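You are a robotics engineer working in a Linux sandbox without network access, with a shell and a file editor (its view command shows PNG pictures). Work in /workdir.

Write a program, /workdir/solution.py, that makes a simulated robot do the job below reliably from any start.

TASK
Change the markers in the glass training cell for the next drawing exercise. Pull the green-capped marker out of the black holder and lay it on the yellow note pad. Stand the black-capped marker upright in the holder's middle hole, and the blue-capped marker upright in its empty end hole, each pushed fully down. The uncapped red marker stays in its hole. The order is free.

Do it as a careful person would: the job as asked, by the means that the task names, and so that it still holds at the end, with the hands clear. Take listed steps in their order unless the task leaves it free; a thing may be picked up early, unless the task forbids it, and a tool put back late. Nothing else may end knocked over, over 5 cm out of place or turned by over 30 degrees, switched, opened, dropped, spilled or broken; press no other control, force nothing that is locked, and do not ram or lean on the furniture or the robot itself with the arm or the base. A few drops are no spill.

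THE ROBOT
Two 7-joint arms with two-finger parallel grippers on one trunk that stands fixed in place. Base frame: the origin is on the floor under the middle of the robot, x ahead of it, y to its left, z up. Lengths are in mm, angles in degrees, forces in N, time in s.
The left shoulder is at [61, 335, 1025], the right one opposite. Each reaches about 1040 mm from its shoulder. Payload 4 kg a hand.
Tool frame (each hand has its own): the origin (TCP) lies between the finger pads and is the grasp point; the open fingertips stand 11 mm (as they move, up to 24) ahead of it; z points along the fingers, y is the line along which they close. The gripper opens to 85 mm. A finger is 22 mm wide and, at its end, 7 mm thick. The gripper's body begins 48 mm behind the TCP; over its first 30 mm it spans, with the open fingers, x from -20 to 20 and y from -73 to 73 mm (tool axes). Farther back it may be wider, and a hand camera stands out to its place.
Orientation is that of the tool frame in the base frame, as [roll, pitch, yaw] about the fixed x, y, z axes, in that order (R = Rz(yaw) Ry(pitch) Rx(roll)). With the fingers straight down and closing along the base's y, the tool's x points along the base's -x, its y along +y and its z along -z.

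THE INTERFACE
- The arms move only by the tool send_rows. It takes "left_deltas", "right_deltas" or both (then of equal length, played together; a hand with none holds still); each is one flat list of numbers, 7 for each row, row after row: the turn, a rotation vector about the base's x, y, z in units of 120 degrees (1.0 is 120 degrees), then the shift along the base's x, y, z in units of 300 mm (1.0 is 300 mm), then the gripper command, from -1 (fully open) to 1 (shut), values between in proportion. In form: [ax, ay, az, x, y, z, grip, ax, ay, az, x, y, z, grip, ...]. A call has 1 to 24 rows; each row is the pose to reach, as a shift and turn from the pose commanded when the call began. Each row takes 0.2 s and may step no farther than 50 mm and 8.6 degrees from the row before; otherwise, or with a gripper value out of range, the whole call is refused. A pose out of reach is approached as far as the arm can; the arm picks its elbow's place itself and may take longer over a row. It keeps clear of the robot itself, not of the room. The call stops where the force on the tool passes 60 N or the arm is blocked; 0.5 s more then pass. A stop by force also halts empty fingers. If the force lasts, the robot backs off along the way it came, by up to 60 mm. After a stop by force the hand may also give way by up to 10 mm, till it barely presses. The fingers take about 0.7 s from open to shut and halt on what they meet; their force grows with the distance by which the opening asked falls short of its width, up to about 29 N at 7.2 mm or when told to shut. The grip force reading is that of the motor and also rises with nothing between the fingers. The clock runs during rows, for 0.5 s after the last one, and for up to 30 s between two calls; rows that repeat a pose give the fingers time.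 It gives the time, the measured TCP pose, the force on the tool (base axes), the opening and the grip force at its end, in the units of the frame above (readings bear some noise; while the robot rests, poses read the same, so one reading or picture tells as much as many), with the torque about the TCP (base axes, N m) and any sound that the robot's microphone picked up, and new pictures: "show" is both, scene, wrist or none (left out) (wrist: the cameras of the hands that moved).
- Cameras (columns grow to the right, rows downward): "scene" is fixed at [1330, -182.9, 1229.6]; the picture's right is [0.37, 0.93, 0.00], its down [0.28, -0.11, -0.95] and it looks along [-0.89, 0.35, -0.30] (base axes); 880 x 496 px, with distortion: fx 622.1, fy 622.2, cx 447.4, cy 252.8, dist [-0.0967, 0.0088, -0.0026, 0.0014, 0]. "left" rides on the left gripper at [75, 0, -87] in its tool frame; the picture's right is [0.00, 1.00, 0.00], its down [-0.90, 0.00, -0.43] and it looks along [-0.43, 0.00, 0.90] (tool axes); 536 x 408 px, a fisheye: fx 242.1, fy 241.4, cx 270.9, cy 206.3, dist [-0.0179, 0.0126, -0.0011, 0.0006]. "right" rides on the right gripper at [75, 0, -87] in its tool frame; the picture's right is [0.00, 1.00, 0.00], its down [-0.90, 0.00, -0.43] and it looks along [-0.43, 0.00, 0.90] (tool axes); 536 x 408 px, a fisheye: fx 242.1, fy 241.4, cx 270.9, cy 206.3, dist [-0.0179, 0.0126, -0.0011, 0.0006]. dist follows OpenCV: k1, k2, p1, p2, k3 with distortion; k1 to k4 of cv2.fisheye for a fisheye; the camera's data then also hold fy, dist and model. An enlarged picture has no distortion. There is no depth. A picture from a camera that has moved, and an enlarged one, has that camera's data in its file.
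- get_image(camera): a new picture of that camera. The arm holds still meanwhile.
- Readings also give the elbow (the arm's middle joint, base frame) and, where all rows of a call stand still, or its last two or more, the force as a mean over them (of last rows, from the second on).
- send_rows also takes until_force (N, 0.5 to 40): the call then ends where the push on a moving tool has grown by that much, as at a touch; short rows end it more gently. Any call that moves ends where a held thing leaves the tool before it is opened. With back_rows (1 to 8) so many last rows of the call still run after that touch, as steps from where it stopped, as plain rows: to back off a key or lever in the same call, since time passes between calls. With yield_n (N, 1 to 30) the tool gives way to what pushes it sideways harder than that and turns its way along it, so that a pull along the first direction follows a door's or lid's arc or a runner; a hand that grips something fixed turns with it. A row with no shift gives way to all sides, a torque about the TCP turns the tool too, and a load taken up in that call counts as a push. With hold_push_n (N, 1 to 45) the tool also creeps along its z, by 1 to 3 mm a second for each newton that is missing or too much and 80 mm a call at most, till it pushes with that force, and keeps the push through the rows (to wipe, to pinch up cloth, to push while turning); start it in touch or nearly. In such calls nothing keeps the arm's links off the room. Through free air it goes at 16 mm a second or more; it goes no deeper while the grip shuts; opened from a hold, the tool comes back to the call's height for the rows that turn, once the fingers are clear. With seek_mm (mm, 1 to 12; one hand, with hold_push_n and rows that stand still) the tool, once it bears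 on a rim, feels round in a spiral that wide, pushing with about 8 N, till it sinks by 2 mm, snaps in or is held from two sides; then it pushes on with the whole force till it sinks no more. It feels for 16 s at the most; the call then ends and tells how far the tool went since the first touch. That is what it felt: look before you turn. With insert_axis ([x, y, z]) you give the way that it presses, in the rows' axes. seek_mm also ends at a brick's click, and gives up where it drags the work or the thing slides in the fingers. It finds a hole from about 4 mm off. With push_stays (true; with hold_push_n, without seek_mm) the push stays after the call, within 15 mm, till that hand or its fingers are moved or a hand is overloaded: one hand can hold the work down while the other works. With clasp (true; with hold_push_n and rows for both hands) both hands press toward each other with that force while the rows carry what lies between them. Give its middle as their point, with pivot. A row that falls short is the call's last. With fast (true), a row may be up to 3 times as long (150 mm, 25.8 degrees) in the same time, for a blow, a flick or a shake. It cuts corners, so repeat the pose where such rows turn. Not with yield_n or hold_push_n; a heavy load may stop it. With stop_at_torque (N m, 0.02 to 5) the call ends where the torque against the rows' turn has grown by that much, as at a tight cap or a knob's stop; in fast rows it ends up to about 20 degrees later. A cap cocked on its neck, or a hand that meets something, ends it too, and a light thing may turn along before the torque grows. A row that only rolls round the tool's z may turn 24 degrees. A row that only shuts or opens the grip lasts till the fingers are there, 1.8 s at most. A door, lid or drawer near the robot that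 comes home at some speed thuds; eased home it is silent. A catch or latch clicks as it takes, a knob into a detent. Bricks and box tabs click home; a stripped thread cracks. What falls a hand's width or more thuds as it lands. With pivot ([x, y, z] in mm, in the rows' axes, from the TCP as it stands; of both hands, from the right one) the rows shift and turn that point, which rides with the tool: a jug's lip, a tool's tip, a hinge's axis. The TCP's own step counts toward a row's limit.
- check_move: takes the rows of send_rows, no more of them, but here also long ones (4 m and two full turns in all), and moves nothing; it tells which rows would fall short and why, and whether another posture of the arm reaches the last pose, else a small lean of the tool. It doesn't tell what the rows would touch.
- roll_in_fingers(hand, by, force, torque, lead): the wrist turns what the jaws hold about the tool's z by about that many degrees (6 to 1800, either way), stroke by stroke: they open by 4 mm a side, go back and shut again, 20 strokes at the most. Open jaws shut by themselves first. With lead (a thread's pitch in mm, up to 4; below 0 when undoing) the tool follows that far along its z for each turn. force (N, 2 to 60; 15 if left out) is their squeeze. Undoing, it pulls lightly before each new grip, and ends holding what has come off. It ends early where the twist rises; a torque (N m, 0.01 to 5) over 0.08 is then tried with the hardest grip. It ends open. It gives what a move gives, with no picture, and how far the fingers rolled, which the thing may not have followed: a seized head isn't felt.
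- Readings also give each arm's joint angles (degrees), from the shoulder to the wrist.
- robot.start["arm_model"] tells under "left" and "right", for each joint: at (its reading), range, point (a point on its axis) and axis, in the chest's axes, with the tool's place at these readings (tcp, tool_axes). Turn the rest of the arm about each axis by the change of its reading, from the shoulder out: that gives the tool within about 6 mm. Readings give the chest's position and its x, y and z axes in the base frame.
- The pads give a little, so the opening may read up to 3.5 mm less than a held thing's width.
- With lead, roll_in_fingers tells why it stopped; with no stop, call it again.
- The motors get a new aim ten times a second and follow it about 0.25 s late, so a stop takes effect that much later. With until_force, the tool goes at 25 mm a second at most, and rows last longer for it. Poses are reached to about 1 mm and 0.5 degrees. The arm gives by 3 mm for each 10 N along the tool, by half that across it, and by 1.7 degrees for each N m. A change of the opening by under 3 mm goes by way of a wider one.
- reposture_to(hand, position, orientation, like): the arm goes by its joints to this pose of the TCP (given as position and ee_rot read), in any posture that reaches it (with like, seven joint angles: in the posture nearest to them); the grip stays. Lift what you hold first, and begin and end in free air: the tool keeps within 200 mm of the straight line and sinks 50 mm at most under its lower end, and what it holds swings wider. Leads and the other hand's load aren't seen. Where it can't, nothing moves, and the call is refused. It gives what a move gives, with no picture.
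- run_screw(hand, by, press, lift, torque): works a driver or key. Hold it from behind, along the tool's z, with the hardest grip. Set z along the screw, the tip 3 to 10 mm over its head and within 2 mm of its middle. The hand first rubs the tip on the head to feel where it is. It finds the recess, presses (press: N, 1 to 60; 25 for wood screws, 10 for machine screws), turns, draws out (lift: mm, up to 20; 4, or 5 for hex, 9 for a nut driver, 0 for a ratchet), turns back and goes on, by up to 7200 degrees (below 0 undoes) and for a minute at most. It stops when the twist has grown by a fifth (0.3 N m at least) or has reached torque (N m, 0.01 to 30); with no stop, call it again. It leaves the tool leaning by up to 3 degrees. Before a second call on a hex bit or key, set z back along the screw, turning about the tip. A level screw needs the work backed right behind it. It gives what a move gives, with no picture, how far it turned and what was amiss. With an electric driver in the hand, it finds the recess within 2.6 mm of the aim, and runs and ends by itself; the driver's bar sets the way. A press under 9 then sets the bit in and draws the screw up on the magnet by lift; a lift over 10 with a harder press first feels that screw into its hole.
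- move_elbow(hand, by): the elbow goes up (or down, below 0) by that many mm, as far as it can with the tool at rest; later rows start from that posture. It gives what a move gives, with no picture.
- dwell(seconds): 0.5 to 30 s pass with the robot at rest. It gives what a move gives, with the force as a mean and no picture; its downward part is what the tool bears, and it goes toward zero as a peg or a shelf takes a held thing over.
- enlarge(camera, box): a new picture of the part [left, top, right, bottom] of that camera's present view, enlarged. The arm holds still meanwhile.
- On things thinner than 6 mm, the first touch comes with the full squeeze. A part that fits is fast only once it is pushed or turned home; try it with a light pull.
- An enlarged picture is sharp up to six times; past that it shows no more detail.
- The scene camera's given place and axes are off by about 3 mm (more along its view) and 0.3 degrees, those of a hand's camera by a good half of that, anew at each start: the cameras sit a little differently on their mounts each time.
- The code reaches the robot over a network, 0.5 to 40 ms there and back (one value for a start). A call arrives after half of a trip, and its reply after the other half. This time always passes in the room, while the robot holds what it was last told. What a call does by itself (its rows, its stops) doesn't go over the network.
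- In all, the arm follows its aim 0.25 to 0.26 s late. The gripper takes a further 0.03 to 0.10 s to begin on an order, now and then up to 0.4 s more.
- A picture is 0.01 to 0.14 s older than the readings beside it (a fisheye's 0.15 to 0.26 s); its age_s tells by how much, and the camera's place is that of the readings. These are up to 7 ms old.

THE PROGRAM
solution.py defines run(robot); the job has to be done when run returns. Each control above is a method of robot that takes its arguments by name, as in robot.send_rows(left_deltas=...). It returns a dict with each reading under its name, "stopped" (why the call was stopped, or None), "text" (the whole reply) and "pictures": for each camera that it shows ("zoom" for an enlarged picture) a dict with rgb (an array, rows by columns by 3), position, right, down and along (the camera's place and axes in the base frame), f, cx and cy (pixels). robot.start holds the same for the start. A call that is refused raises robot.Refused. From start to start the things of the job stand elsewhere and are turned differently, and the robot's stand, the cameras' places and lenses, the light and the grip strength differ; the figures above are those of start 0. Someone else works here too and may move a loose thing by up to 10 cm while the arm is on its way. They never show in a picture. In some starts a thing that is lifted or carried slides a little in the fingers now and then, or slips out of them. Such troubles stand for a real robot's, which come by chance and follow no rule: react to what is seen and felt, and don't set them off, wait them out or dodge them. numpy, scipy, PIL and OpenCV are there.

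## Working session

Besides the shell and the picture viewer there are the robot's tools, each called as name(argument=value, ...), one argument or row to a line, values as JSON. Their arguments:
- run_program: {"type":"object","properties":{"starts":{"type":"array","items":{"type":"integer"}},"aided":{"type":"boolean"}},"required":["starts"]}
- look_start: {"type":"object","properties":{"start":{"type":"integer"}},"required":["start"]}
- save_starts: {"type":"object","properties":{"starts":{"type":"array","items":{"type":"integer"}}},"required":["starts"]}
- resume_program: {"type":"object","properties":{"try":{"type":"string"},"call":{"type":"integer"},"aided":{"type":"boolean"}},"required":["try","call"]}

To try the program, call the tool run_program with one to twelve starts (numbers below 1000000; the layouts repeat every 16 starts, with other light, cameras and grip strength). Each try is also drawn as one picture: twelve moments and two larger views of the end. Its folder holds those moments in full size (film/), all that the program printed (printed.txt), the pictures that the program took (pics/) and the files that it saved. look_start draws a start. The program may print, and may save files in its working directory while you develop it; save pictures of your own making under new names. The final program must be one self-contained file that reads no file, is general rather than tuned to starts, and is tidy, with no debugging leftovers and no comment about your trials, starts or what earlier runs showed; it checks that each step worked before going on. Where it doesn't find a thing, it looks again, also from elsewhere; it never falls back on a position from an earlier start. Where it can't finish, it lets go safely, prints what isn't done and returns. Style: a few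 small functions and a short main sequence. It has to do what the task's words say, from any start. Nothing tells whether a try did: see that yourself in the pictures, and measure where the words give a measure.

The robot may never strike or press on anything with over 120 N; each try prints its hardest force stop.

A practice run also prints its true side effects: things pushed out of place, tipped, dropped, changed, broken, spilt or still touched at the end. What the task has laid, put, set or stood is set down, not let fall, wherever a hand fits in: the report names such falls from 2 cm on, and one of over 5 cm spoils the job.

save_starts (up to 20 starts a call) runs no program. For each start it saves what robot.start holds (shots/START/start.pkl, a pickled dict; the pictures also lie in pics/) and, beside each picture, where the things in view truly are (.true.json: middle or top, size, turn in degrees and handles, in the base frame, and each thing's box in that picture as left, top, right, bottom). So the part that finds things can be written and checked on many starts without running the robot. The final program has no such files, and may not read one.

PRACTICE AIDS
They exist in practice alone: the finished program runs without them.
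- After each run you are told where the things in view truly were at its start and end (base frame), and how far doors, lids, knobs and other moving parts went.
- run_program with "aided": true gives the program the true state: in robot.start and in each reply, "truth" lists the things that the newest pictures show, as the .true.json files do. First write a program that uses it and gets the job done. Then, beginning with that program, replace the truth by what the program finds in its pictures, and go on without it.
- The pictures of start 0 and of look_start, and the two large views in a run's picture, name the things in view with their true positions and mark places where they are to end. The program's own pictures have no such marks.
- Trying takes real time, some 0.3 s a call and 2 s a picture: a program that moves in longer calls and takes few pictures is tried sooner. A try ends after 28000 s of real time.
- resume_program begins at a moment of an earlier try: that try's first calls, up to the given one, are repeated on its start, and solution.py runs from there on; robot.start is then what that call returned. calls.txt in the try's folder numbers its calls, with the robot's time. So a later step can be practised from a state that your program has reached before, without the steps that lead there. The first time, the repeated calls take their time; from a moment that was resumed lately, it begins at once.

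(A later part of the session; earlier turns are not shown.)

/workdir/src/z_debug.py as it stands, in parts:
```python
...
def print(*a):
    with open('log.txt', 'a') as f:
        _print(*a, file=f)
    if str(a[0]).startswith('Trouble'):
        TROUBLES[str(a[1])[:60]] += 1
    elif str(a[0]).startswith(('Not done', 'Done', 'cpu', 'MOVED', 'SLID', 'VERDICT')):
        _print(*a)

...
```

```bash
cd /workdir && for r in 128 138 129 130; do echo == $r; grep -e 'STROKE' -e 'nudge/move' -e '^TAKE' -e 'lying blue' -e 'lying black' -e Trouble runs/023_start$r/log.txt | python -c "
import sys,re
L=[l.rstrip() for l in sys.stdin]
for i,l in enumerate(L):
    if l.startswith('STROKE'):
        print(l, '| z', *[re.search(r'p\[(.*?)\]',k).group(1).split()[2] for k in L[i+1:i+5] if 'nudge/move' in k])
        pre=[k for k in L[:i] if 'lying' in k and 'None' not in k][-2:]; post=[k for k in L[i:] if 'lying' in k and 'None' not in k][:2]
        for p in pre:
            c=p.split()[1]; q=[k for k in post if k.split()[1]==c]
            if q:
                a,b=[[float(v) for v in re.search(r'\[(.*?)\]',k).group(1).split()] for k in (p,q[0])]
                if max(abs(x-y) for x,y in zip(a,b))>5: print('     ',c,[round(a[j]) for j in (0,1,3,4)],'->',[round(b[j]) for j in (0,1,3,4)], p.split('ERR')[-1])
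"; done
```

```text
== 128
STROKE tip [ 70. -32.] shift [ 1.1 76.4] axis [ 50.   -0.7 -86.6] | z 896. 870. 871.9 872.6
      black [734, 181, 874, 179] -> [726, 235, 866, 241]  [ 0.5  0.5  0.9  0.6  0.9 -1.6]
STROKE tip [120.   -6.3] shift [-89.9  -3.4] axis [ 49.1  24.3 -83.7] | z 895.1 877.1 869.9 957.3
      black [726, 235, 866, 241] -> [687, 250, 826, 241]      lying black score 0.71 [726.4 235.3 850.8 866.3 240.6 850.8]
STROKE tip [ 70. -32.] shift [-1.5 77.1] axis [ 50.    1.  -86.6] | z 896.3 869.9 872.1 873.6
      blue [700, 121, 840, 126] -> [712, 249, 852, 250]  [ 0.5  1.3  0.9  0.5  1.3 -1.6]
      blue [722, 183, 862, 186] -> [712, 249, 852, 250]  [ 0.9 -1.   0.9  0.9  1.6 -1.6]
STROKE tip [55.  -6.3] shift [-90.   -1.2] axis [ 25.6  25.3 -93.3] | z 896.1 879.2 871.3 958.6
      blue [712, 249, 852, 250] -> [702, 252, 841, 234]  [ 2.1  1.9  0.9  2.1  1.1 -1.5]
      blue [712, 248, 852, 250] -> [702, 252, 841, 234]  [ 2.1  1.7  0.9  2.1  1.  -1.5]
STROKE tip [120.   -6.3] shift [-89.3  11.5] axis [ 28.9  21.5 -93.3] | z 893.2 877.9 871.8 959.3
      blue [712, 248, 852, 250] -> [650, 262, 790, 252]  [ 2.1  1.7  0.9  2.1  1.  -1.5]
      blue [702, 252, 841, 234] -> [650, 262, 790, 252]  [ 1.3 -2.1  0.9  1.9  2.2 -1.6]
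STROKE tip [70.  25.5] shift [ -4.7 -69.8] axis [ 71.8  13.5 -68.3] | z 922.
      blue [702, 252, 841, 234] -> [649, 261, 789, 252]  [ 1.3 -2.1  0.9  1.9  2.2 -1.6]
== 138
STROKE tip [ 70. -27.] shift [54.  55.2] axis [ 18.5 -18.1 -96.6] | z 897.6 871.1 873.1 873.8
      black [609, -359, 709, -456] -> [646, -312, 752, -403]  [ 0.1  0.4  0.9 -0.1  0.1 -1.6]
STROKE tip [55.  -1.5] shift [-68.4  58.4] axis [ 35.9   2.2 -93.3] | z 896.6 877.7 871.1 959.
      black [646, -312, 752, -403] -> [635, -290, 737, -387]  [-0.2 -1.   0.9  0.2 -0.7 -1.6]
STROKE tip [15.  25.5] shift [-48.1 -50.9] axis [ 64.  -35.3 -68.3] | z 892.3 869.8 871.9 874.7
      black [635, -290, 737, -387] -> [595, -331, 695, -429]  [-1.3 -2.1  0.9  1.5  0.7 -1.6]
STROKE tip [70. 32.] shift [55.6 54.3] axis [ 34.9 -35.8 -86.6] | z 899.4 870.8 873.5 873.1
      blue [545, -375, 647, -471] -> [754, -419, 662, -313]  [ 0.6  0.5  0.9 -0.3 -0.5 -1.6]
      blue [708, -457, 610, -357] -> [754, -419, 662, -313]  [ 0.3  0.   0.9  0.2 -0.  -1.6]
STROKE tip [20.   6.3] shift [-58.8  68.2] axis [ 19.6  16.9 -96.6] | z 892.3 872.6 871.2 959.
      blue [754, -419, 662, -313] -> [738, -386, 638, -288]  [-0.6 -0.9  0.9  0.4  0.  -1.6]
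      blue [754, -420, 662, -314] -> [738, -386, 638, -288]  [-0.7 -1.   0.9  0.4  0.  -1.6]
STROKE tip [50.   6.3] shift [-63.9  63.4] axis [ 36.   -0.5 -93.3] | z 900.1 876.1 871.3 960.1
      blue [754, -420, 662, -314] -> [702, -359, 619, -246]  [-0.7 -1.   0.9  0.4  0.  -1.6]
      blue [738, -386, 638, -288] -> [702, -359, 619, -246]  [-0.5 -1.4  0.9  0.3 -0.5 -1.6]
== 129
STROKE tip [ 70. -32.] shift [-2.  76.8] axis [ 25.9   0.7 -96.6] | z 899. 871.2 873.6 873.1
      blue [664, 227, 804, 230] -> [657, 288, 797, 297]  [ 1.5 -2.   0.9  1.5 -0.9 -1.6]
STROKE tip [55.  -1.5] shift [-89.9  -3.7] axis [ 24.8  26.  -93.3] | z 897.4 877.7 873.6 964.
      blue [660, 290, 800, 296] -> [634, 293, 774, 296]  [ 3.7 -0.9  0.9  3.7 -0.1 -1.6]
== 130
STROKE tip [ 70. -32.] shift [-1.3 81.2] axis [ 25.9   0.4 -96.6] | z 898.1 881.4 883.4 883.2
STROKE tip [ 70. -32.] shift [-0.3 80. ] axis [ 50.    0.2 -86.6] | z 899.5 871.2 873.2 873.5
      blue [649, 118, 789, 123] -> [679, 224, 818, 246]  [-0.8 -1.3  0.9 -0.7 -1.3 -1.6]
      blue [683, 171, 823, 171] -> [679, 224, 818, 246]  [-3.6 -4.3  0.9 -3.6 -3.8 -1.6]
STROKE tip [55.  -1.5] shift [-89.  -13.4] axis [ 46.1  29.6 -83.7] | z 896.5 877. 871. 959.4
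      blue [679, 224, 818, 246] -> [659, 228, 799, 244]  [-2.5 -4.1  0.9 -2.6 -3.  -1.6]
      blue [679, 224, 818, 246] -> [659, 228, 799, 244]  [-2.5 -4.1  0.9 -2.6 -3.  -1.6]
STROKE tip [90.  -6.3] shift [-89.5  -9.7] axis [ 47.3  27.7 -83.7] | z 894.6 874.6 871.3 960.2
      blue [679, 224, 818, 246] -> [648, 237, 788, 244]  [-2.5 -4.1  0.9 -2.6 -3.  -1.6]
      blue [659, 228, 799, 244] -> [648, 237, 788, 244]  [-2.9 -5.6  0.9 -3.1 -2.9 -1.6]
STROKE tip [15. 22.] shift [  3.7 -69.9] axis [ 70.6   3.8 -70.7] | z 894.1 869.6 871.9 873.
      blue [659, 228, 799, 244] -> [653, 174, 792, 191]  [-2.9 -5.6  0.9 -3.1 -2.9 -1.6]
      blue [648, 237, 788, 244] -> [653, 174, 792, 191]  [-3.  -4.6  0.9 -3.1 -2.2 -1.6]
```

```bash
cd /workdir; ls; cat build.sh; wc -l src/*.py old/final_018.py; cat src/a_motion.py
```

```text
aided_main.py
build.sh
e1.py
e10.py
e11.py
e12.py
e13.py
e14.py
e15.py
e16.py
e17.py
e18.py
e19.py
e2.py
e20.py
e21.py
e22.py
e23.py
e24.py
e3.py
e4.py
e5.py
e6.py
e7.py
e8.py
e9.py
ev.py
kin.py
lg.sh
lib.py
motion.py
o1.txt
o2.txt
old
ov.py
pics
runs
sheet.py
shots
show.py
sm.sh
solution.py
src
start0
t3.py
t4.py
t5.py
t6.py
t7.py
tp2.py
tplan.py
var1.py
vision.py
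#!/bin/sh
cd /workdir
if [ "$1" = final ]; then cat src/a_motion.py src/b_vision.py src/c_steps.py > solution.py
else cat src/a_motion.py src/b_vision.py src/c_steps.py src/z_debug.py $1 > solution.py; fi
python -c "import ast;ast.parse(open('solution.py').read())" && wc -l solution.py
  254 src/a_motion.py
  199 src/b_vision.py
  284 src/c_steps.py
   32 src/v_side.py
   49 src/w_drag.py
   12 src/x_nudge.py
   42 src/xy.py
   12 src/y_collect.py
   30 src/y_stress.py
   17 src/y_views.py
  157 src/z_debug.py
  734 old/final_018.py
 1822 total
"""Changes the markers in the glass training cell, guided by the hand camera and the wrist's force sensor."""
import cv2
import numpy as np
from scipy.ndimage import map_coordinates
from scipy.spatial.transform import Rotation as Rot

FLOOR = 845.0                                   # height of the cell's floor
HOLDER = np.array([132.0, 60.0, 62.0])
HOLE_X, HOLE_DEPTH = {"end": -50.0, "middle": -11.5, "red": 27.0}, 30.0
PAD, PAD_TOP = np.array([203.0, 136.0, 0.0]), 6.5
LENGTH, RADIUS, CAP_RADIUS = 140.0, 5.75, 6.2   # a marker's frame has x from its tail to its cap
ENDS = [[0, 0, 0], [LENGTH, 0, 0]]
PLUG, BAND, CAP = 16.0, (87.8, 95.2), 101.4     # where its colours change
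GRIP_AT = 72.0
AJAR, SHUT = 0.25, 1.0
JOBS = {"green": "pad", "black": "middle", "blue": "end"}
MIDDLE_GRIPS = np.array([(lean, GRIP_AT, 0) for lean in (-45, -30, -15, 0, 10, 20, 30, 40)])
ALL_GRIPS = np.array([(lean, along, yaw) for lean in (-60, -45, -30, -15, 0, 20, 40)
                      for along in (8, 25, 48, GRIP_AT, 95, 115, 132) for yaw in (0, 180)])
# Strokes (x, y, shift in x, shift in y) in a lying marker's frame: along on top of it, or across from beside it.
STROKES = np.array([(70 + x * s, 0, 90 * s, 0) for x in (-50, -20, 15) for s in (-1, 1)]
                   + [(x, -27 * s, 0, 70 * s) for x in (15, 70, 125) for s in (-1, 1)])
PECKS = [1.3 * k ** 0.5 * np.array([np.cos(2.4 * k), np.sin(2.4 * k)]) for k in range(50)]   # a spiral round a hole
VIEWS = [(60, 60, 250), (0, -60, 280), (-20, 120, 300), (130, 60, 210), (90, 170, 270)]     # in the cell's frame
# Balls [x, y, z, radius] that cover a hand, in its tool frame.
HAND = np.array([[0, 19, 8, 12], [0, -19, 8, 12], [0, 34, -28, 20], [0, -34, -28, 20], [0, 48, -58, 24],
                 [0, -48, -58, 24], [0, 0, -72, 30], [0, 0, -115, 42], [-44, 0, -100, 26], [83, 0, -98, 25],
                 [62, 25, -150, 30], [62, -25, -150, 30], [0, 0, -165, 42], [0, 0, -210, 42],
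                 [0, 0, -260, 48], [0, 0, -310, 58]], float)
FIST = HAND - np.sign(HAND) * (0, 14, 0, 0) * (HAND[:, :1] == 0)      # the same with the fingers shut
EASY = np.array([(-90, 5, -80, 30, -120, -60, -160), (90, 70, 80, 120, 120, 100, 160)])    # the joints' usual ranges
TOUCH = 1000.0                                  # the cost of a pose that collides or is out of reach
rng = np.random.default_rng(1)
inv = np.linalg.inv


class Trouble(Exception):
    """A step did not work."""


# ---------------------------------------------------------------- moving

def frame(x=0, y=0, z=0, yaw=0, pitch=0, roll=0):
    """A 4 x 4 pose, or a stack of them where the arguments are arrays."""
    v = np.stack(np.broadcast_arrays(x, y, z, roll, pitch, yaw), -1).astype(float)
    T = np.tile(np.eye(4), v.shape[:-1] + (1, 1))
    T[..., :3, :3] = Rot.from_euler("xyz", v[..., 3:].reshape(-1, 3), True).as_matrix().reshape(T[..., :3, :3].shape)
    T[..., :3, 3] = v[..., :3]
    return T


def up(T, mm):
    return frame(z=mm) @ T


def carry(T, points):
    """Points given in the frame (or frames) T, in the base frame."""
    return np.asarray(points, float) @ np.swapaxes(T[..., :3, :3], -1, -2) + T[..., None, :3, 3]


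def box_gaps(boxes, points):
    """Distance of each point from the nearest of the boxes (frame, low corner, high corner)."""
    gaps = np.full(points.shape[:-1], np.inf)
    for T, low, high in boxes:
        local = (points - T[:3, 3]) @ T[:3, :3]
        out = np.maximum(low - local, local - high)
        gaps = np.minimum(gaps, np.linalg.norm(np.maximum(out, 0), axis=-1) + np.minimum(out.max(-1), 0))
    return gaps


def thing_boxes(seen):
    corners = {"holder": (HOLDER * (-0.5, -0.5, 0), HOLDER * (0.5, 0.5, 1)), "pad": (-PAD / 2 - (0, 0, 6), PAD / 2)}
    return [(T, *corners.get(name, ((0, -4.5, -4.5), (LENGTH, 4.5, 4.5)))) for name, T in seen.items()]


def cell_boxes(cell):
    """The cell's floor, side walls, roof, open door and stocked rear part, and the robot's own stand."""
    return [(cell, (-22, -355, -900), (1100, 355, 0)), (cell, (-22, 308, 0), (1100, 355, 800)),
            (cell, (-22, -355, 0), (1100, -308, 800)), (cell, (-22, -355, 690), (1100, 355, 850)),
            (cell @ frame(-23, 308, 0, -15), (-640, -34, 0), (0, 10, 780)),
            (cell, (328, -310, 0), (1100, 310, 65)),
            (frame(), (-80, -450, 0), (150, 450, 900)), (frame(), (-40, -40, 0), (40, 40, 2000))]


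class Arm:
    """Kinematics of one arm, for many postures at once."""

    def __init__(self, start, side):
        model, chest = start["arm_model"][side], np.array(start["chest axes"])
        self.at, (self.low, self.high) = np.array(model["at"]), np.array(model["range"]).T
        self.point = start["chest position"] + np.array(model["point"]) @ chest
        self.axis = np.array(model["axis"]) @ chest
        self.axis /= np.linalg.norm(self.axis, axis=1, keepdims=True)
        self.tool = frame(*(start["chest position"] + np.array(model["tcp"]) @ chest))
        self.tool[:3, :3] = Rot.from_matrix((np.array(model["tool_axes"]) @ chest).T).as_matrix()

    def forward(self, q):
        """Tool poses, joint places and joint axes."""
        T, points, axes = np.tile(np.eye(4), (len(q), 1, 1)), [], []
        for point, axis, angle in zip(self.point, self.axis, np.radians(q - self.at).T[..., None, None]):
            points.append(T[:, :3, :3] @ point + T[:, :3, 3])
            axes.append(T[:, :3, :3] @ axis)
            K = np.zeros((4, 4))
            K[:3, :3], K[:3, 3] = np.cross(np.eye(3), axis), np.cross(point, axis)
            T = T @ (np.eye(4) + np.sin(angle) * K + (1 - np.cos(angle)) * (K @ K))
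        return T @ self.tool, np.stack(points, 1), np.stack(axes, 1)

    def solve(self, q, goal, turns=1.0, steps=25):
        """Postures near q that reach the goal poses (their places alone with turns=0), and which do."""
        for _ in range(steps):
            T, points, axes = self.forward(q)
            J = np.concatenate([np.cross(axes, T[:, None, :3, 3] - points) / 300, axes * turns], 2)
            twist = np.cross(T[:, :3, :3], goal[..., :3, :3], axis=-2).sum(-1) * turns / 2
            miss = np.c_[(goal - T)[:, :3, 3] / 300, twist]
            step = (J @ np.linalg.solve(J.swapaxes(1, 2) @ J + 1e-3 * np.eye(6), miss[..., None]))[..., 0]
            step /= np.maximum(1, 2 * np.abs(step).max(1, keepdims=True))
            q = np.clip(q + np.degrees(step), self.low + 8, self.high - 8)
        return q, (np.abs(goal - T)[:, :3] * [50 * turns, 50 * turns, 50 * turns, 1]).max((1, 2)) < 1

    def balls(self, q, hand=HAND, held=None):
        """Middles and radii of balls that cover the arm, its hand and a marker in it."""
        T, points, _ = self.forward(q)
        along = np.linspace(0, 1, 7)[1:-1, None]
        parts = [carry(T, hand[:, :3]), points[:, 3:4]]
        parts += [points[:, a:a + 1] * (1 - along) + points[:, a + 2:a + 3] * along for a in (1, 3)]
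        radii = [hand[:, 3], [65] * 6, [58] * 5]
        if held is not None:
            parts.append(carry(T @ held, [[x, 0, 0] for x in (5, 35, 105, 135)]))
            radii.append([10] * 4)
        return np.concatenate(parts, 1), np.concatenate(radii)


class Rig:
    """The robot, with what it has seen (frames by name) and the frame of the marker in its working hand."""

    def __init__(self, robot, cell):
        self.robot, self.now, self.cell = robot, robot.start, cell
        self.arms = {side: Arm(robot.start, side) for side in ("left", "right")}
        self.seen, self.held, self.colour, self.grip = {}, None, None, AJAR
        self.missed = []                        # the grips that have failed in a row
        self.use("left")

    def use(self, side):
        self.side = side
        self.aim = self.pose()

    def read(self, what, side=None):
        return np.array(self.now[f"{side or self.side}_{what}"])

    def pose(self):
        return frame(*self.read("position"), *self.read("ee_rot")[::-1])

    def shoulder(self, side=None):
        return self.arms[side or self.side].point[1]

    def holds(self):
        return self.grip == SHUT and 7 < self.read("grip_width") < 15

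    def risk(self, q, held=None):
        """How close each posture comes to anything; it may stay as close as the arm is now."""
        other = "left" if self.side == "right" else "right"
        hand = FIST if self.grip == SHUT and self.held is None else HAND
        middles, radii = self.arms[self.side].balls(np.r_[[self.read("joint angles")], q], hand, held)
        others, widths = self.arms[other].balls(self.read("joint angles", other)[None])
        apart = (np.linalg.norm(middles[:, :, None] - others[0], axis=-1) - widths).min(-1) - 10
        gaps = np.minimum(box_gaps(cell_boxes(self.cell) + thing_boxes(self.seen), middles), apart) - radii
        return (np.maximum(30 - gaps[1:], 0) ** 2).sum(1) / 100 + TOUCH * (gaps[1:] < np.minimum(gaps[0], 0)).any(1)

    def postures(self, ways, tries=24):
        """For each way (poses joined by straight moves), several postures at its first pose: their costs, and they."""
        arm, ways = self.arms[self.side], np.repeat(np.array(ways), tries, 0)
        now = self.read("joint angles")
        q = rng.uniform(*EASY, (len(ways), 7))
        q[::tries] = now
        first, good = q, _ = arm.solve(q, ways[:, 0])
        cost = np.abs(first - now) @ (3, 3, 3, 3, 2, 2, 1) / 100 + TOUCH * ~good
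        cost += np.abs(first - first.clip(*EASY))[:, :3].sum(1) / 3
        for k in range(ways.shape[1]):
            before, (q, good) = q, arm.solve(q, ways[:, k], steps=6)
            strain = np.maximum(25 - np.minimum(q - arm.low, arm.high - q), 0).sum(1)
            swing = np.maximum(np.abs(q - before).max(1) - 25, 0)
            cost += self.risk(q) + (strain + swing) / 2 + TOUCH * ~good
        return cost.reshape(-1, tries), first.reshape(-1, tries, 7)

    def route(self, goal, tries=60):
        """Postures on a clear way to the goal posture, along which the tool keeps near the straight line."""
        arm, now = self.arms[self.side], self.read("joint angles")
        ends = arm.forward(np.array([now, goal]))[0][:, :3, 3]
        legs = int(max(np.abs(goal - now).max() / 35, np.linalg.norm(ends[1] - ends[0]) / 120)) + 2
        share = np.linspace(0, 1, legs + 1)[:, None]
        bulge = np.sin(np.pi * share) * np.linspace(0, 1, tries)[:, None, None]
        q = now + share * (goal - now) + bulge * rng.normal(0, 30, (tries, 1, 7))
        aside = bulge * np.maximum(rng.normal(0, 90, (tries, 1, 3)), (-200, -200, 0))
        line = ends[0] + share * (ends[1] - ends[0]) + aside
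        q = arm.solve(q.reshape(-1, 7), frame(*line.reshape(-1, 3).T), turns=0, steps=6)[0].reshape(q.shape)
        q[:, 0], q[:, -1] = now, goal
        steps = np.diff(q, axis=1)
        fine = q[:, :-1, None] + np.linspace(0.2, 1, 5)[:, None] * steps[:, :, None]
        risk = self.risk(fine.reshape(-1, 7), self.held).reshape(tries, -1)
        cost = risk.max(1) + risk.mean(1) + np.abs(steps).sum((1, 2)) / 50 + np.abs(aside).max((1, 2)) / 15
        return cost.min(), q[cost.argmin(), 1:]

    def travel(self, ways):
        """Go by the joints to the first pose of the best of the ways; returns that way's number."""
        costs, postures = self.postures(ways, max(24, 200 // len(ways)))
        for _ in range(12):
            k, i = np.unravel_index(costs.argmin(), costs.shape)
            cost, route = self.route(postures[k, i])
            if cost + costs[k, i] < TOUCH:
                break
            costs[np.abs(postures - postures[k, i]).max(2) < 20] += 15
        else:
            raise Trouble("no clear way for the arm")
        for q, T in zip(route, [*self.arms[self.side].forward(route[:-1])[0], ways[k][0]]):
            angles = Rot.from_matrix(T[:3, :3]).as_euler("xyz", True).tolist()
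            self.note(self.robot.reposture_to(hand=self.side, position=T[:3, 3].tolist(), orientation=angles,
                                              like=q.tolist()), T)
        return k

    def move(self, goal, step=15.0, touch=None, **options):
        """Move straight in rows of about that many mm; with touch (N), only till then, and tell if it came."""
        shift = (goal - self.aim)[:3, 3]
        turn = Rot.from_matrix(goal[:3, :3] @ self.aim[:3, :3].T).as_rotvec(True)
        count = min(24, int(max(np.linalg.norm(shift) / step, np.linalg.norm(turn) / 4)) + 1)
        rows = [[*(turn * s / 120), *(shift * s / 300), self.grip] for s in np.arange(1, count + 1) / count]
        if touch:
            options["until_force"] = touch
        self.note(self.robot.send_rows(**{self.side + "_deltas": np.ravel(rows).tolist()}, **options), goal, touch)
        return bool(self.now["stopped"])

    def note(self, reply, goal, may_stop=False):
        """Take in a move's readings and check that it went as it should."""
        self.now = reply
        self.aim = self.pose() if reply["stopped"] else goal
        if self.held is not None and not self.holds():
            raise Trouble("the marker slipped out of the fingers")
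        if (reply["stopped"] and not may_stop) or np.linalg.norm((self.aim - self.pose())[:3, 3]) > 8:
            self.aim = self.pose()
            raise Trouble(f"the arm fell short: {reply['stopped']}")

    def fingers(self, grip):
        self.grip, self.held = grip, None
        self.now = self.robot.send_rows(**{self.side + "_deltas": [0, 0, 0, 0, 0, 0, grip] * 4})

    def look(self, camera=None):
        self.note(self.robot.dwell(seconds=0.5), self.aim)
        return self.robot.get_image(camera=camera or self.side)["pictures"][camera or self.side]

    def attempt(self, step, *arguments):
        """Run a step; returns its result, or None if it did not work."""
        try:
            return step(*arguments)
        except (Trouble, self.robot.Refused) as trouble:
            print("Trouble:", trouble)
```

```bash
cd /workdir; cat src/c_steps.py
```

```text
# ---------------------------------------------------------------- planning

def grip_on(lean, along=GRIP_AT, yaw=0):
    """The tool's pose in a marker's frame, leaning toward its camera, with the fingertips just clear of a table."""
    a = np.radians(lean)
    return frame(along, 0, 24 * np.cos(a) + 11 * np.abs(np.sin(a)) + 1.5 - RADIUS, yaw, lean, 180)


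def stands(marker):
    return marker[2, 0] > 0.7


def hole_of(holder, name):
    return holder @ frame(HOLE_X[name], 0, HOLDER[2])


def turned(marker):
    """The frames of a marker with z toward each side from which the hand can come."""
    return marker @ frame(roll=np.arange(0, 360, 15) if stands(marker) else [0])


def goals(seen, name):
    """The frames in which a marker is in place on the pad or in a hole."""
    if name == "pad":
        return seen["pad"] @ frame(0, 0, RADIUS, [-30, -15, 0, 15, 30, 150, 165, 180, 195, 210]) @ frame(-LENGTH / 2)
    return turned(hole_of(seen["holder"], name) @ frame(z=-HOLE_DEPTH, pitch=-90))


def way(marker, grip):
    """The tool's poses for taking or leaving a marker: to look from, to pass open, at it, and lifted."""
    at = marker @ grip
    if stands(marker):
        return [up(marker @ frame(0, -40, 90) @ grip_on(25), 55), at @ frame(z=-70), at, up(at, 50)]
    return [up(at, 90), up(at, 40), at, up(at, 90)]


def best_grip(rig, choices, *ends):
    """Of the grips (lean, along, yaw), the best that reaches a marker frame of each of the ends; None if none does."""
    grips, cost = grip_on(*choices.T), np.abs(choices - (20, GRIP_AT, 0)) @ (0.33, 0.3, 0.1)
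    cost += sum(TOUCH / 2 * (grips == grip).all((1, 2)) for grip in rig.missed)
    for markers in ends:
        ways = [way(marker, grip) for grip in grips for marker in markers]
        cost += rig.postures(ways, 1600 // len(ways) + 4)[0].reshape(len(grips), -1).min(1)
    return grips[cost.argmin()] if cost.min() < TOUCH else None


def room_around(rig, markers):
    """How far points along each of the marker frames are from the things and from the cell's sides."""
    around = cell_boxes(rig.cell)[1:] + thing_boxes(rig.seen) + [(rig.cell, (-99, -355, 0), (0, 355, 9))]
    return box_gaps(around, carry(markers, [[x, 0, 0] for x in range(0, 141, 20)]))


def free_spots(rig):
    """Clear places on the floor where the held marker can be laid and then taken with a good grip."""
    spots = grid(np.s_[70:260:45], np.s_[-200:201:40], np.s_[RADIUS:RADIUS + 1], np.s_[0:360:30])
    spots = rig.cell @ frame(*spots.T) @ frame(-GRIP_AT)
    spots = spots[room_around(rig, spots).min(1) > 30]
    costs = sum(rig.postures([way(spot, grip) for spot in spots], 6)[0].min(1) for grip in (inv(rig.held), grip_on(20)))
    return spots[np.argsort(costs)[:6]]


def ranked_strokes(rig, marker):
    """The strokes that keep off the pad and gain the marker most room and reach, the best first."""
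    x, y, dx, dy = STROKES.T
    lever, share = (x - 70) / 55, np.linspace(0, 1, 8)[:, None]
    ends = marker @ frame(70 + 0.8 * dx, dy * (0.8 - 0.37 * np.abs(lever)), 0, 0.35 * lever * dy) @ frame(-70)
    tips = (marker @ frame(x + dx * share, y + dy * share))[..., :3, 3]
    room, far = room_around(rig, ends), np.linalg.norm((ends @ frame(70))[:, :3, 3] - rig.shoulder(), axis=1)
    safe = ~over_pad(rig.seen["pad"], tips, -15).any(0) & (room.min(1) > min(15, room_around(rig, marker).min() - 6))
    cost = rng.normal(0.7 * np.maximum(far, 700) - room.clip(0, 90).mean(1), 4)
    return STROKES[safe][np.argsort(cost[safe])]


def best_stroke(rig, marker):
    """Ways of the shut hand, an edge of its tip square to the marker, for the best stroke; and if that is on top."""
    roll, lean, spin, aside = grid(np.s_[-30:31:15], np.s_[-45:46:15], np.s_[0:360:90], np.s_[-5:6:5]).T
    hands = frame(roll=roll) @ frame(0, aside, RADIUS, 0, lean) @ frame(yaw=spin, roll=180) @ frame(z=-24)
    for x, y, dx, dy in ranked_strokes(rig, marker):
        starts, stops = marker @ frame(x, y) @ hands, marker @ frame(x + dx, y + dy) @ hands
        ways = np.stack([up(starts, 90), starts, stops, up(stops, 90)], 1)
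        costs = rig.postures(ways, 6)[0].min(1) + 3 * np.abs(roll) + 3 * np.abs(aside) + 20 * (spin % 180 == 0)
        if costs.min() < TOUCH:
            return ways[np.argsort(costs)[:4]], y == 0
    raise Trouble("the marker is out of the hand's reach")


def in_place(seen, colour):
    if not {"holder", "pad", colour} <= set(seen):
        return False
    if JOBS[colour] == "pad":
        return not stands(seen[colour]) and over_pad(seen["pad"], carry(seen[colour], ENDS), 3).all()
    miss = seen[colour] @ frame(HOLE_DEPTH) - hole_of(seen["holder"], JOBS[colour])
    return stands(seen[colour]) and np.linalg.norm(miss[:3, 3]) < 18


# ---------------------------------------------------------------- the steps

def locate_cell(robot):
    """The cell's frame; where the first pictures don't show it, the hands rise and tilt up for others."""
    cell = find_cell(robot.start["pictures"].values())
    for _ in range(3):
        if cell is not None:
            break
        rows = [value for k in (1, 2, 3) for value in (0, -0.03 * k, 0, 0, 0, 0.03 * k, -1)]
        robot.send_rows(left_deltas=rows, right_deltas=rows)
        cell = find_cell([robot.get_image(camera=name)["pictures"][name] for name in ("scene", "left", "right")])
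    return cell


def park(rig):
    side = 1 if rig.side == "left" else -1
    rig.travel([[frame(220, side * y, 1150, yaw, 0, 180)] for y in (200, 280, 360) for yaw in (150, 180, 210)])


def find_marker(picture, colour, seen, cell, least=0.64):
    marker = find_standing(picture, colour, seen["holder"]) if "holder" in seen else None
    return find_lying(picture, colour, cell, seen.get("pad"), least) if marker is None else marker


def survey(rig):
    """Find the holder, the pad and the markers afresh, from further viewpoints while any is missing."""
    seen, pictures = {}, []
    for view in VIEWS:
        rig.attempt(rig.travel, [[rig.cell @ frame(*view, yaw, -15, 180)] for yaw in (0, -10, 10)])
        pictures = (pictures or [rig.look("scene")]) + [rig.look()]
        for name in ("holder", "pad", *JOBS):
            if name not in seen:
                found = (find_holder(pictures[-1], rig.cell) if name == "holder" else
                         find_pad(pictures, rig.cell) if name == "pad" else
                         find_marker(pictures[-1], name, seen, rig.cell))
                if found is not None:
                    seen[name] = found
        if len(seen) == len(JOBS) + 2:
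            break
    rig.seen = dict(seen, red=goals(seen, "red")[0]) if "holder" in seen else seen


def take(rig, colour, grip):
    """Look at the marker from close by, where a part of it may be out of view, grip it and lift it."""
    rig.missed.append(grip)
    markers = turned(rig.seen[colour])
    marker = markers[rig.travel([way(marker, grip) for marker in markers])]
    found = find_marker(rig.look(), colour, rig.seen, rig.cell, least=0.45)
    if found is None or np.linalg.norm(carry(found - marker, ENDS), axis=1).max() > 25:
        raise Trouble(f"the {colour} marker is not where it was")
    if stands(marker):
        facing = max(found @ frame(roll=np.arange(360)), key=lambda T: T[:3, 2] @ marker[:3, 2])
        _, behind, at, _ = way(facing @ frame(z=-3), grip)
        rig.move(behind)
        blocked = rig.move(at, 4, touch=5)
    else:
        at = found @ grip
        rig.move(up(at, 18))
        rig.move(up(at, -10), 1.2, touch=2)
        blocked = rig.aim[2, 3] > at[2, 3] + 10
        rig.move(up(rig.aim, 2))
    if not blocked:
        rig.fingers(SHUT)
    if not rig.holds():
        raise Trouble(f"the fingers did not get hold of the {colour} marker")
    rig.held, rig.colour, rig.missed = inv(grip), colour, []
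    del rig.seen[colour]
    if stands(marker):
        rig.move(up(rig.aim, 40), 3)
    rig.move(up(rig.aim, 20 if stands(marker) else 90))


def release(rig):
    marker = rig.seen[rig.colour] = rig.aim @ rig.held
    rig.fingers(AJAR)
    rig.move(rig.aim @ frame(z=-70) if stands(marker) else up(rig.aim, 90), 8)


def lay(rig, places):
    """Set the held marker down flat at one of the places."""
    at = places[rig.travel([way(place, inv(rig.held)) for place in places])] @ inv(rig.held)
    rig.move(up(at, 18))
    if not rig.move(up(at, -12), 1.2, touch=2):
        raise Trouble("the marker met no surface")
    release(rig)


def insert(rig, name):
    """Stand the held marker in the hole, feeling for the opening, and push it fully down."""
    places, expected = goals(rig.seen, name), hole_of(rig.seen["holder"], name)
    place = places[rig.travel([way(place, inv(rig.held)) for place in places])]
    picture, held = rig.look(), rig.pose() @ rig.held
    hole, marker = find_hole(picture, expected), find_held(picture, rig.colour, held)
    if hole is None:
        raise Trouble(f"the {name} hole is not open where it was")
    if marker is None or np.linalg.norm((marker - held)[:3, 3]) > 13:
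        raise Trouble("the marker has slid in the fingers")
    askew = (inv(held) @ marker)[1, 3]      # the marker is midway between the fingers, so this is the camera's error
    place, height = frame(*(hole - expected)[:3, 3]) @ place @ frame(y=-askew), HOLE_DEPTH + 18
    for sideways, back in PECKS:
        at = place @ frame(0, sideways, back) @ inv(rig.held)
        rig.move(up(at, height), 10)
        if not rig.move(up(at, HOLE_DEPTH - 12), 1, touch=3):
            break
        rig.move(up(rig.aim, 6), 3)
        height = (rig.aim - at)[2, 3]
    else:
        raise Trouble(f"the marker does not enter the {name} hole")
    if not rig.move(up(at, -14), 1.3, touch=8) or (rig.aim - at)[2, 3] > 9:
        raise Trouble(f"the marker does not go fully down in the {name} hole")
    release(rig)


def nudge(rig, colour):
    """Draw or push a lying marker that the fingers can't grip toward open floor, with the shut fingertips."""
    rig.missed = []
    rig.fingers(SHUT)
    ways, on_top = best_stroke(rig, rig.seen.pop(colour))
    _, start, stop, _ = ways[rig.travel(ways)]
    rig.move(up(start, 20))
    rig.move(up(start, -16), 1.5, touch=2)
    if on_top:
        rig.move(stop @ inv(start) @ rig.aim, 5, hold_push_n=4, insert_axis=[0, 0, -1])
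    else:
        rig.move(up(rig.aim, 2.5))
        rig.move(stop @ inv(start) @ rig.aim, 4, touch=8)
    rig.move(up(rig.aim, 90), 8)
    rig.fingers(AJAR)


def transfer(rig, colour):
    """Bring the marker to its goal (True), or, where no one grip serves both ends, to a better place on the floor."""
    markers, places = turned(rig.seen[colour]), goals(rig.seen, JOBS[colour])
    grip = best_grip(rig, MIDDLE_GRIPS, markers, places)
    direct = grip is not None
    if not direct:
        grip = best_grip(rig, ALL_GRIPS, markers)
    if not stands(markers[0]) and (grip is None or len(rig.missed) > 1):
        nudge(rig, colour)
        return False
    if grip is None:
        raise Trouble(f"no grip reaches the {colour} marker")
    take(rig, colour, grip)
    if direct and stands(places[0]):
        insert(rig, JOBS[colour])
    else:
        lay(rig, places if direct else free_spots(rig))
    return direct


def let_go(rig):
    """Get the hand clear and empty after a trouble; a marker still in it is set down on the floor."""
    if not rig.holds():
        rig.fingers(AJAR)
    if rig.aim[2, 3] < FLOOR + 160:
        rig.attempt(rig.move, up(rig.aim, 55), 6)
    for _ in range(3):
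        if rig.holds():
            rig.attempt(lay, rig, free_spots(rig))
    if rig.holds():
        rig.attempt(rig.move, up(rig.aim, FLOOR - rig.aim[2, 3]), 3, 3)
    rig.fingers(AJAR)


def run(robot):
    cell = locate_cell(robot)
    if cell is None:
        return print("Not done: the cell was not found, so no marker was moved.")
    rig = Rig(robot, cell)
    working, idle = sorted(rig.arms, key=lambda side: np.linalg.norm(rig.shoulder(side) - carry(cell, [[150, 150, 0]])))
    rig.use(idle)
    rig.attempt(park, rig)
    rig.use(working)
    rig.fingers(AJAR)
    tries, placed = dict.fromkeys(JOBS, 12), {}
    while True:
        survey(rig)
        left = [colour for colour in JOBS if not (placed.get(colour) and in_place(rig.seen, colour))]
        colour = next((c for c in left if tries[c] and {"holder", "pad", c} <= set(rig.seen)), None)
        if colour is None:
            break
        tries[colour] -= 1
        placed[colour] = rig.attempt(transfer, rig, colour)
        if placed[colour] is None:
            let_go(rig)
    rig.attempt(park, rig)
    print(f"Not done: the {' and the '.join(left)} marker." if left else "Done.")
```

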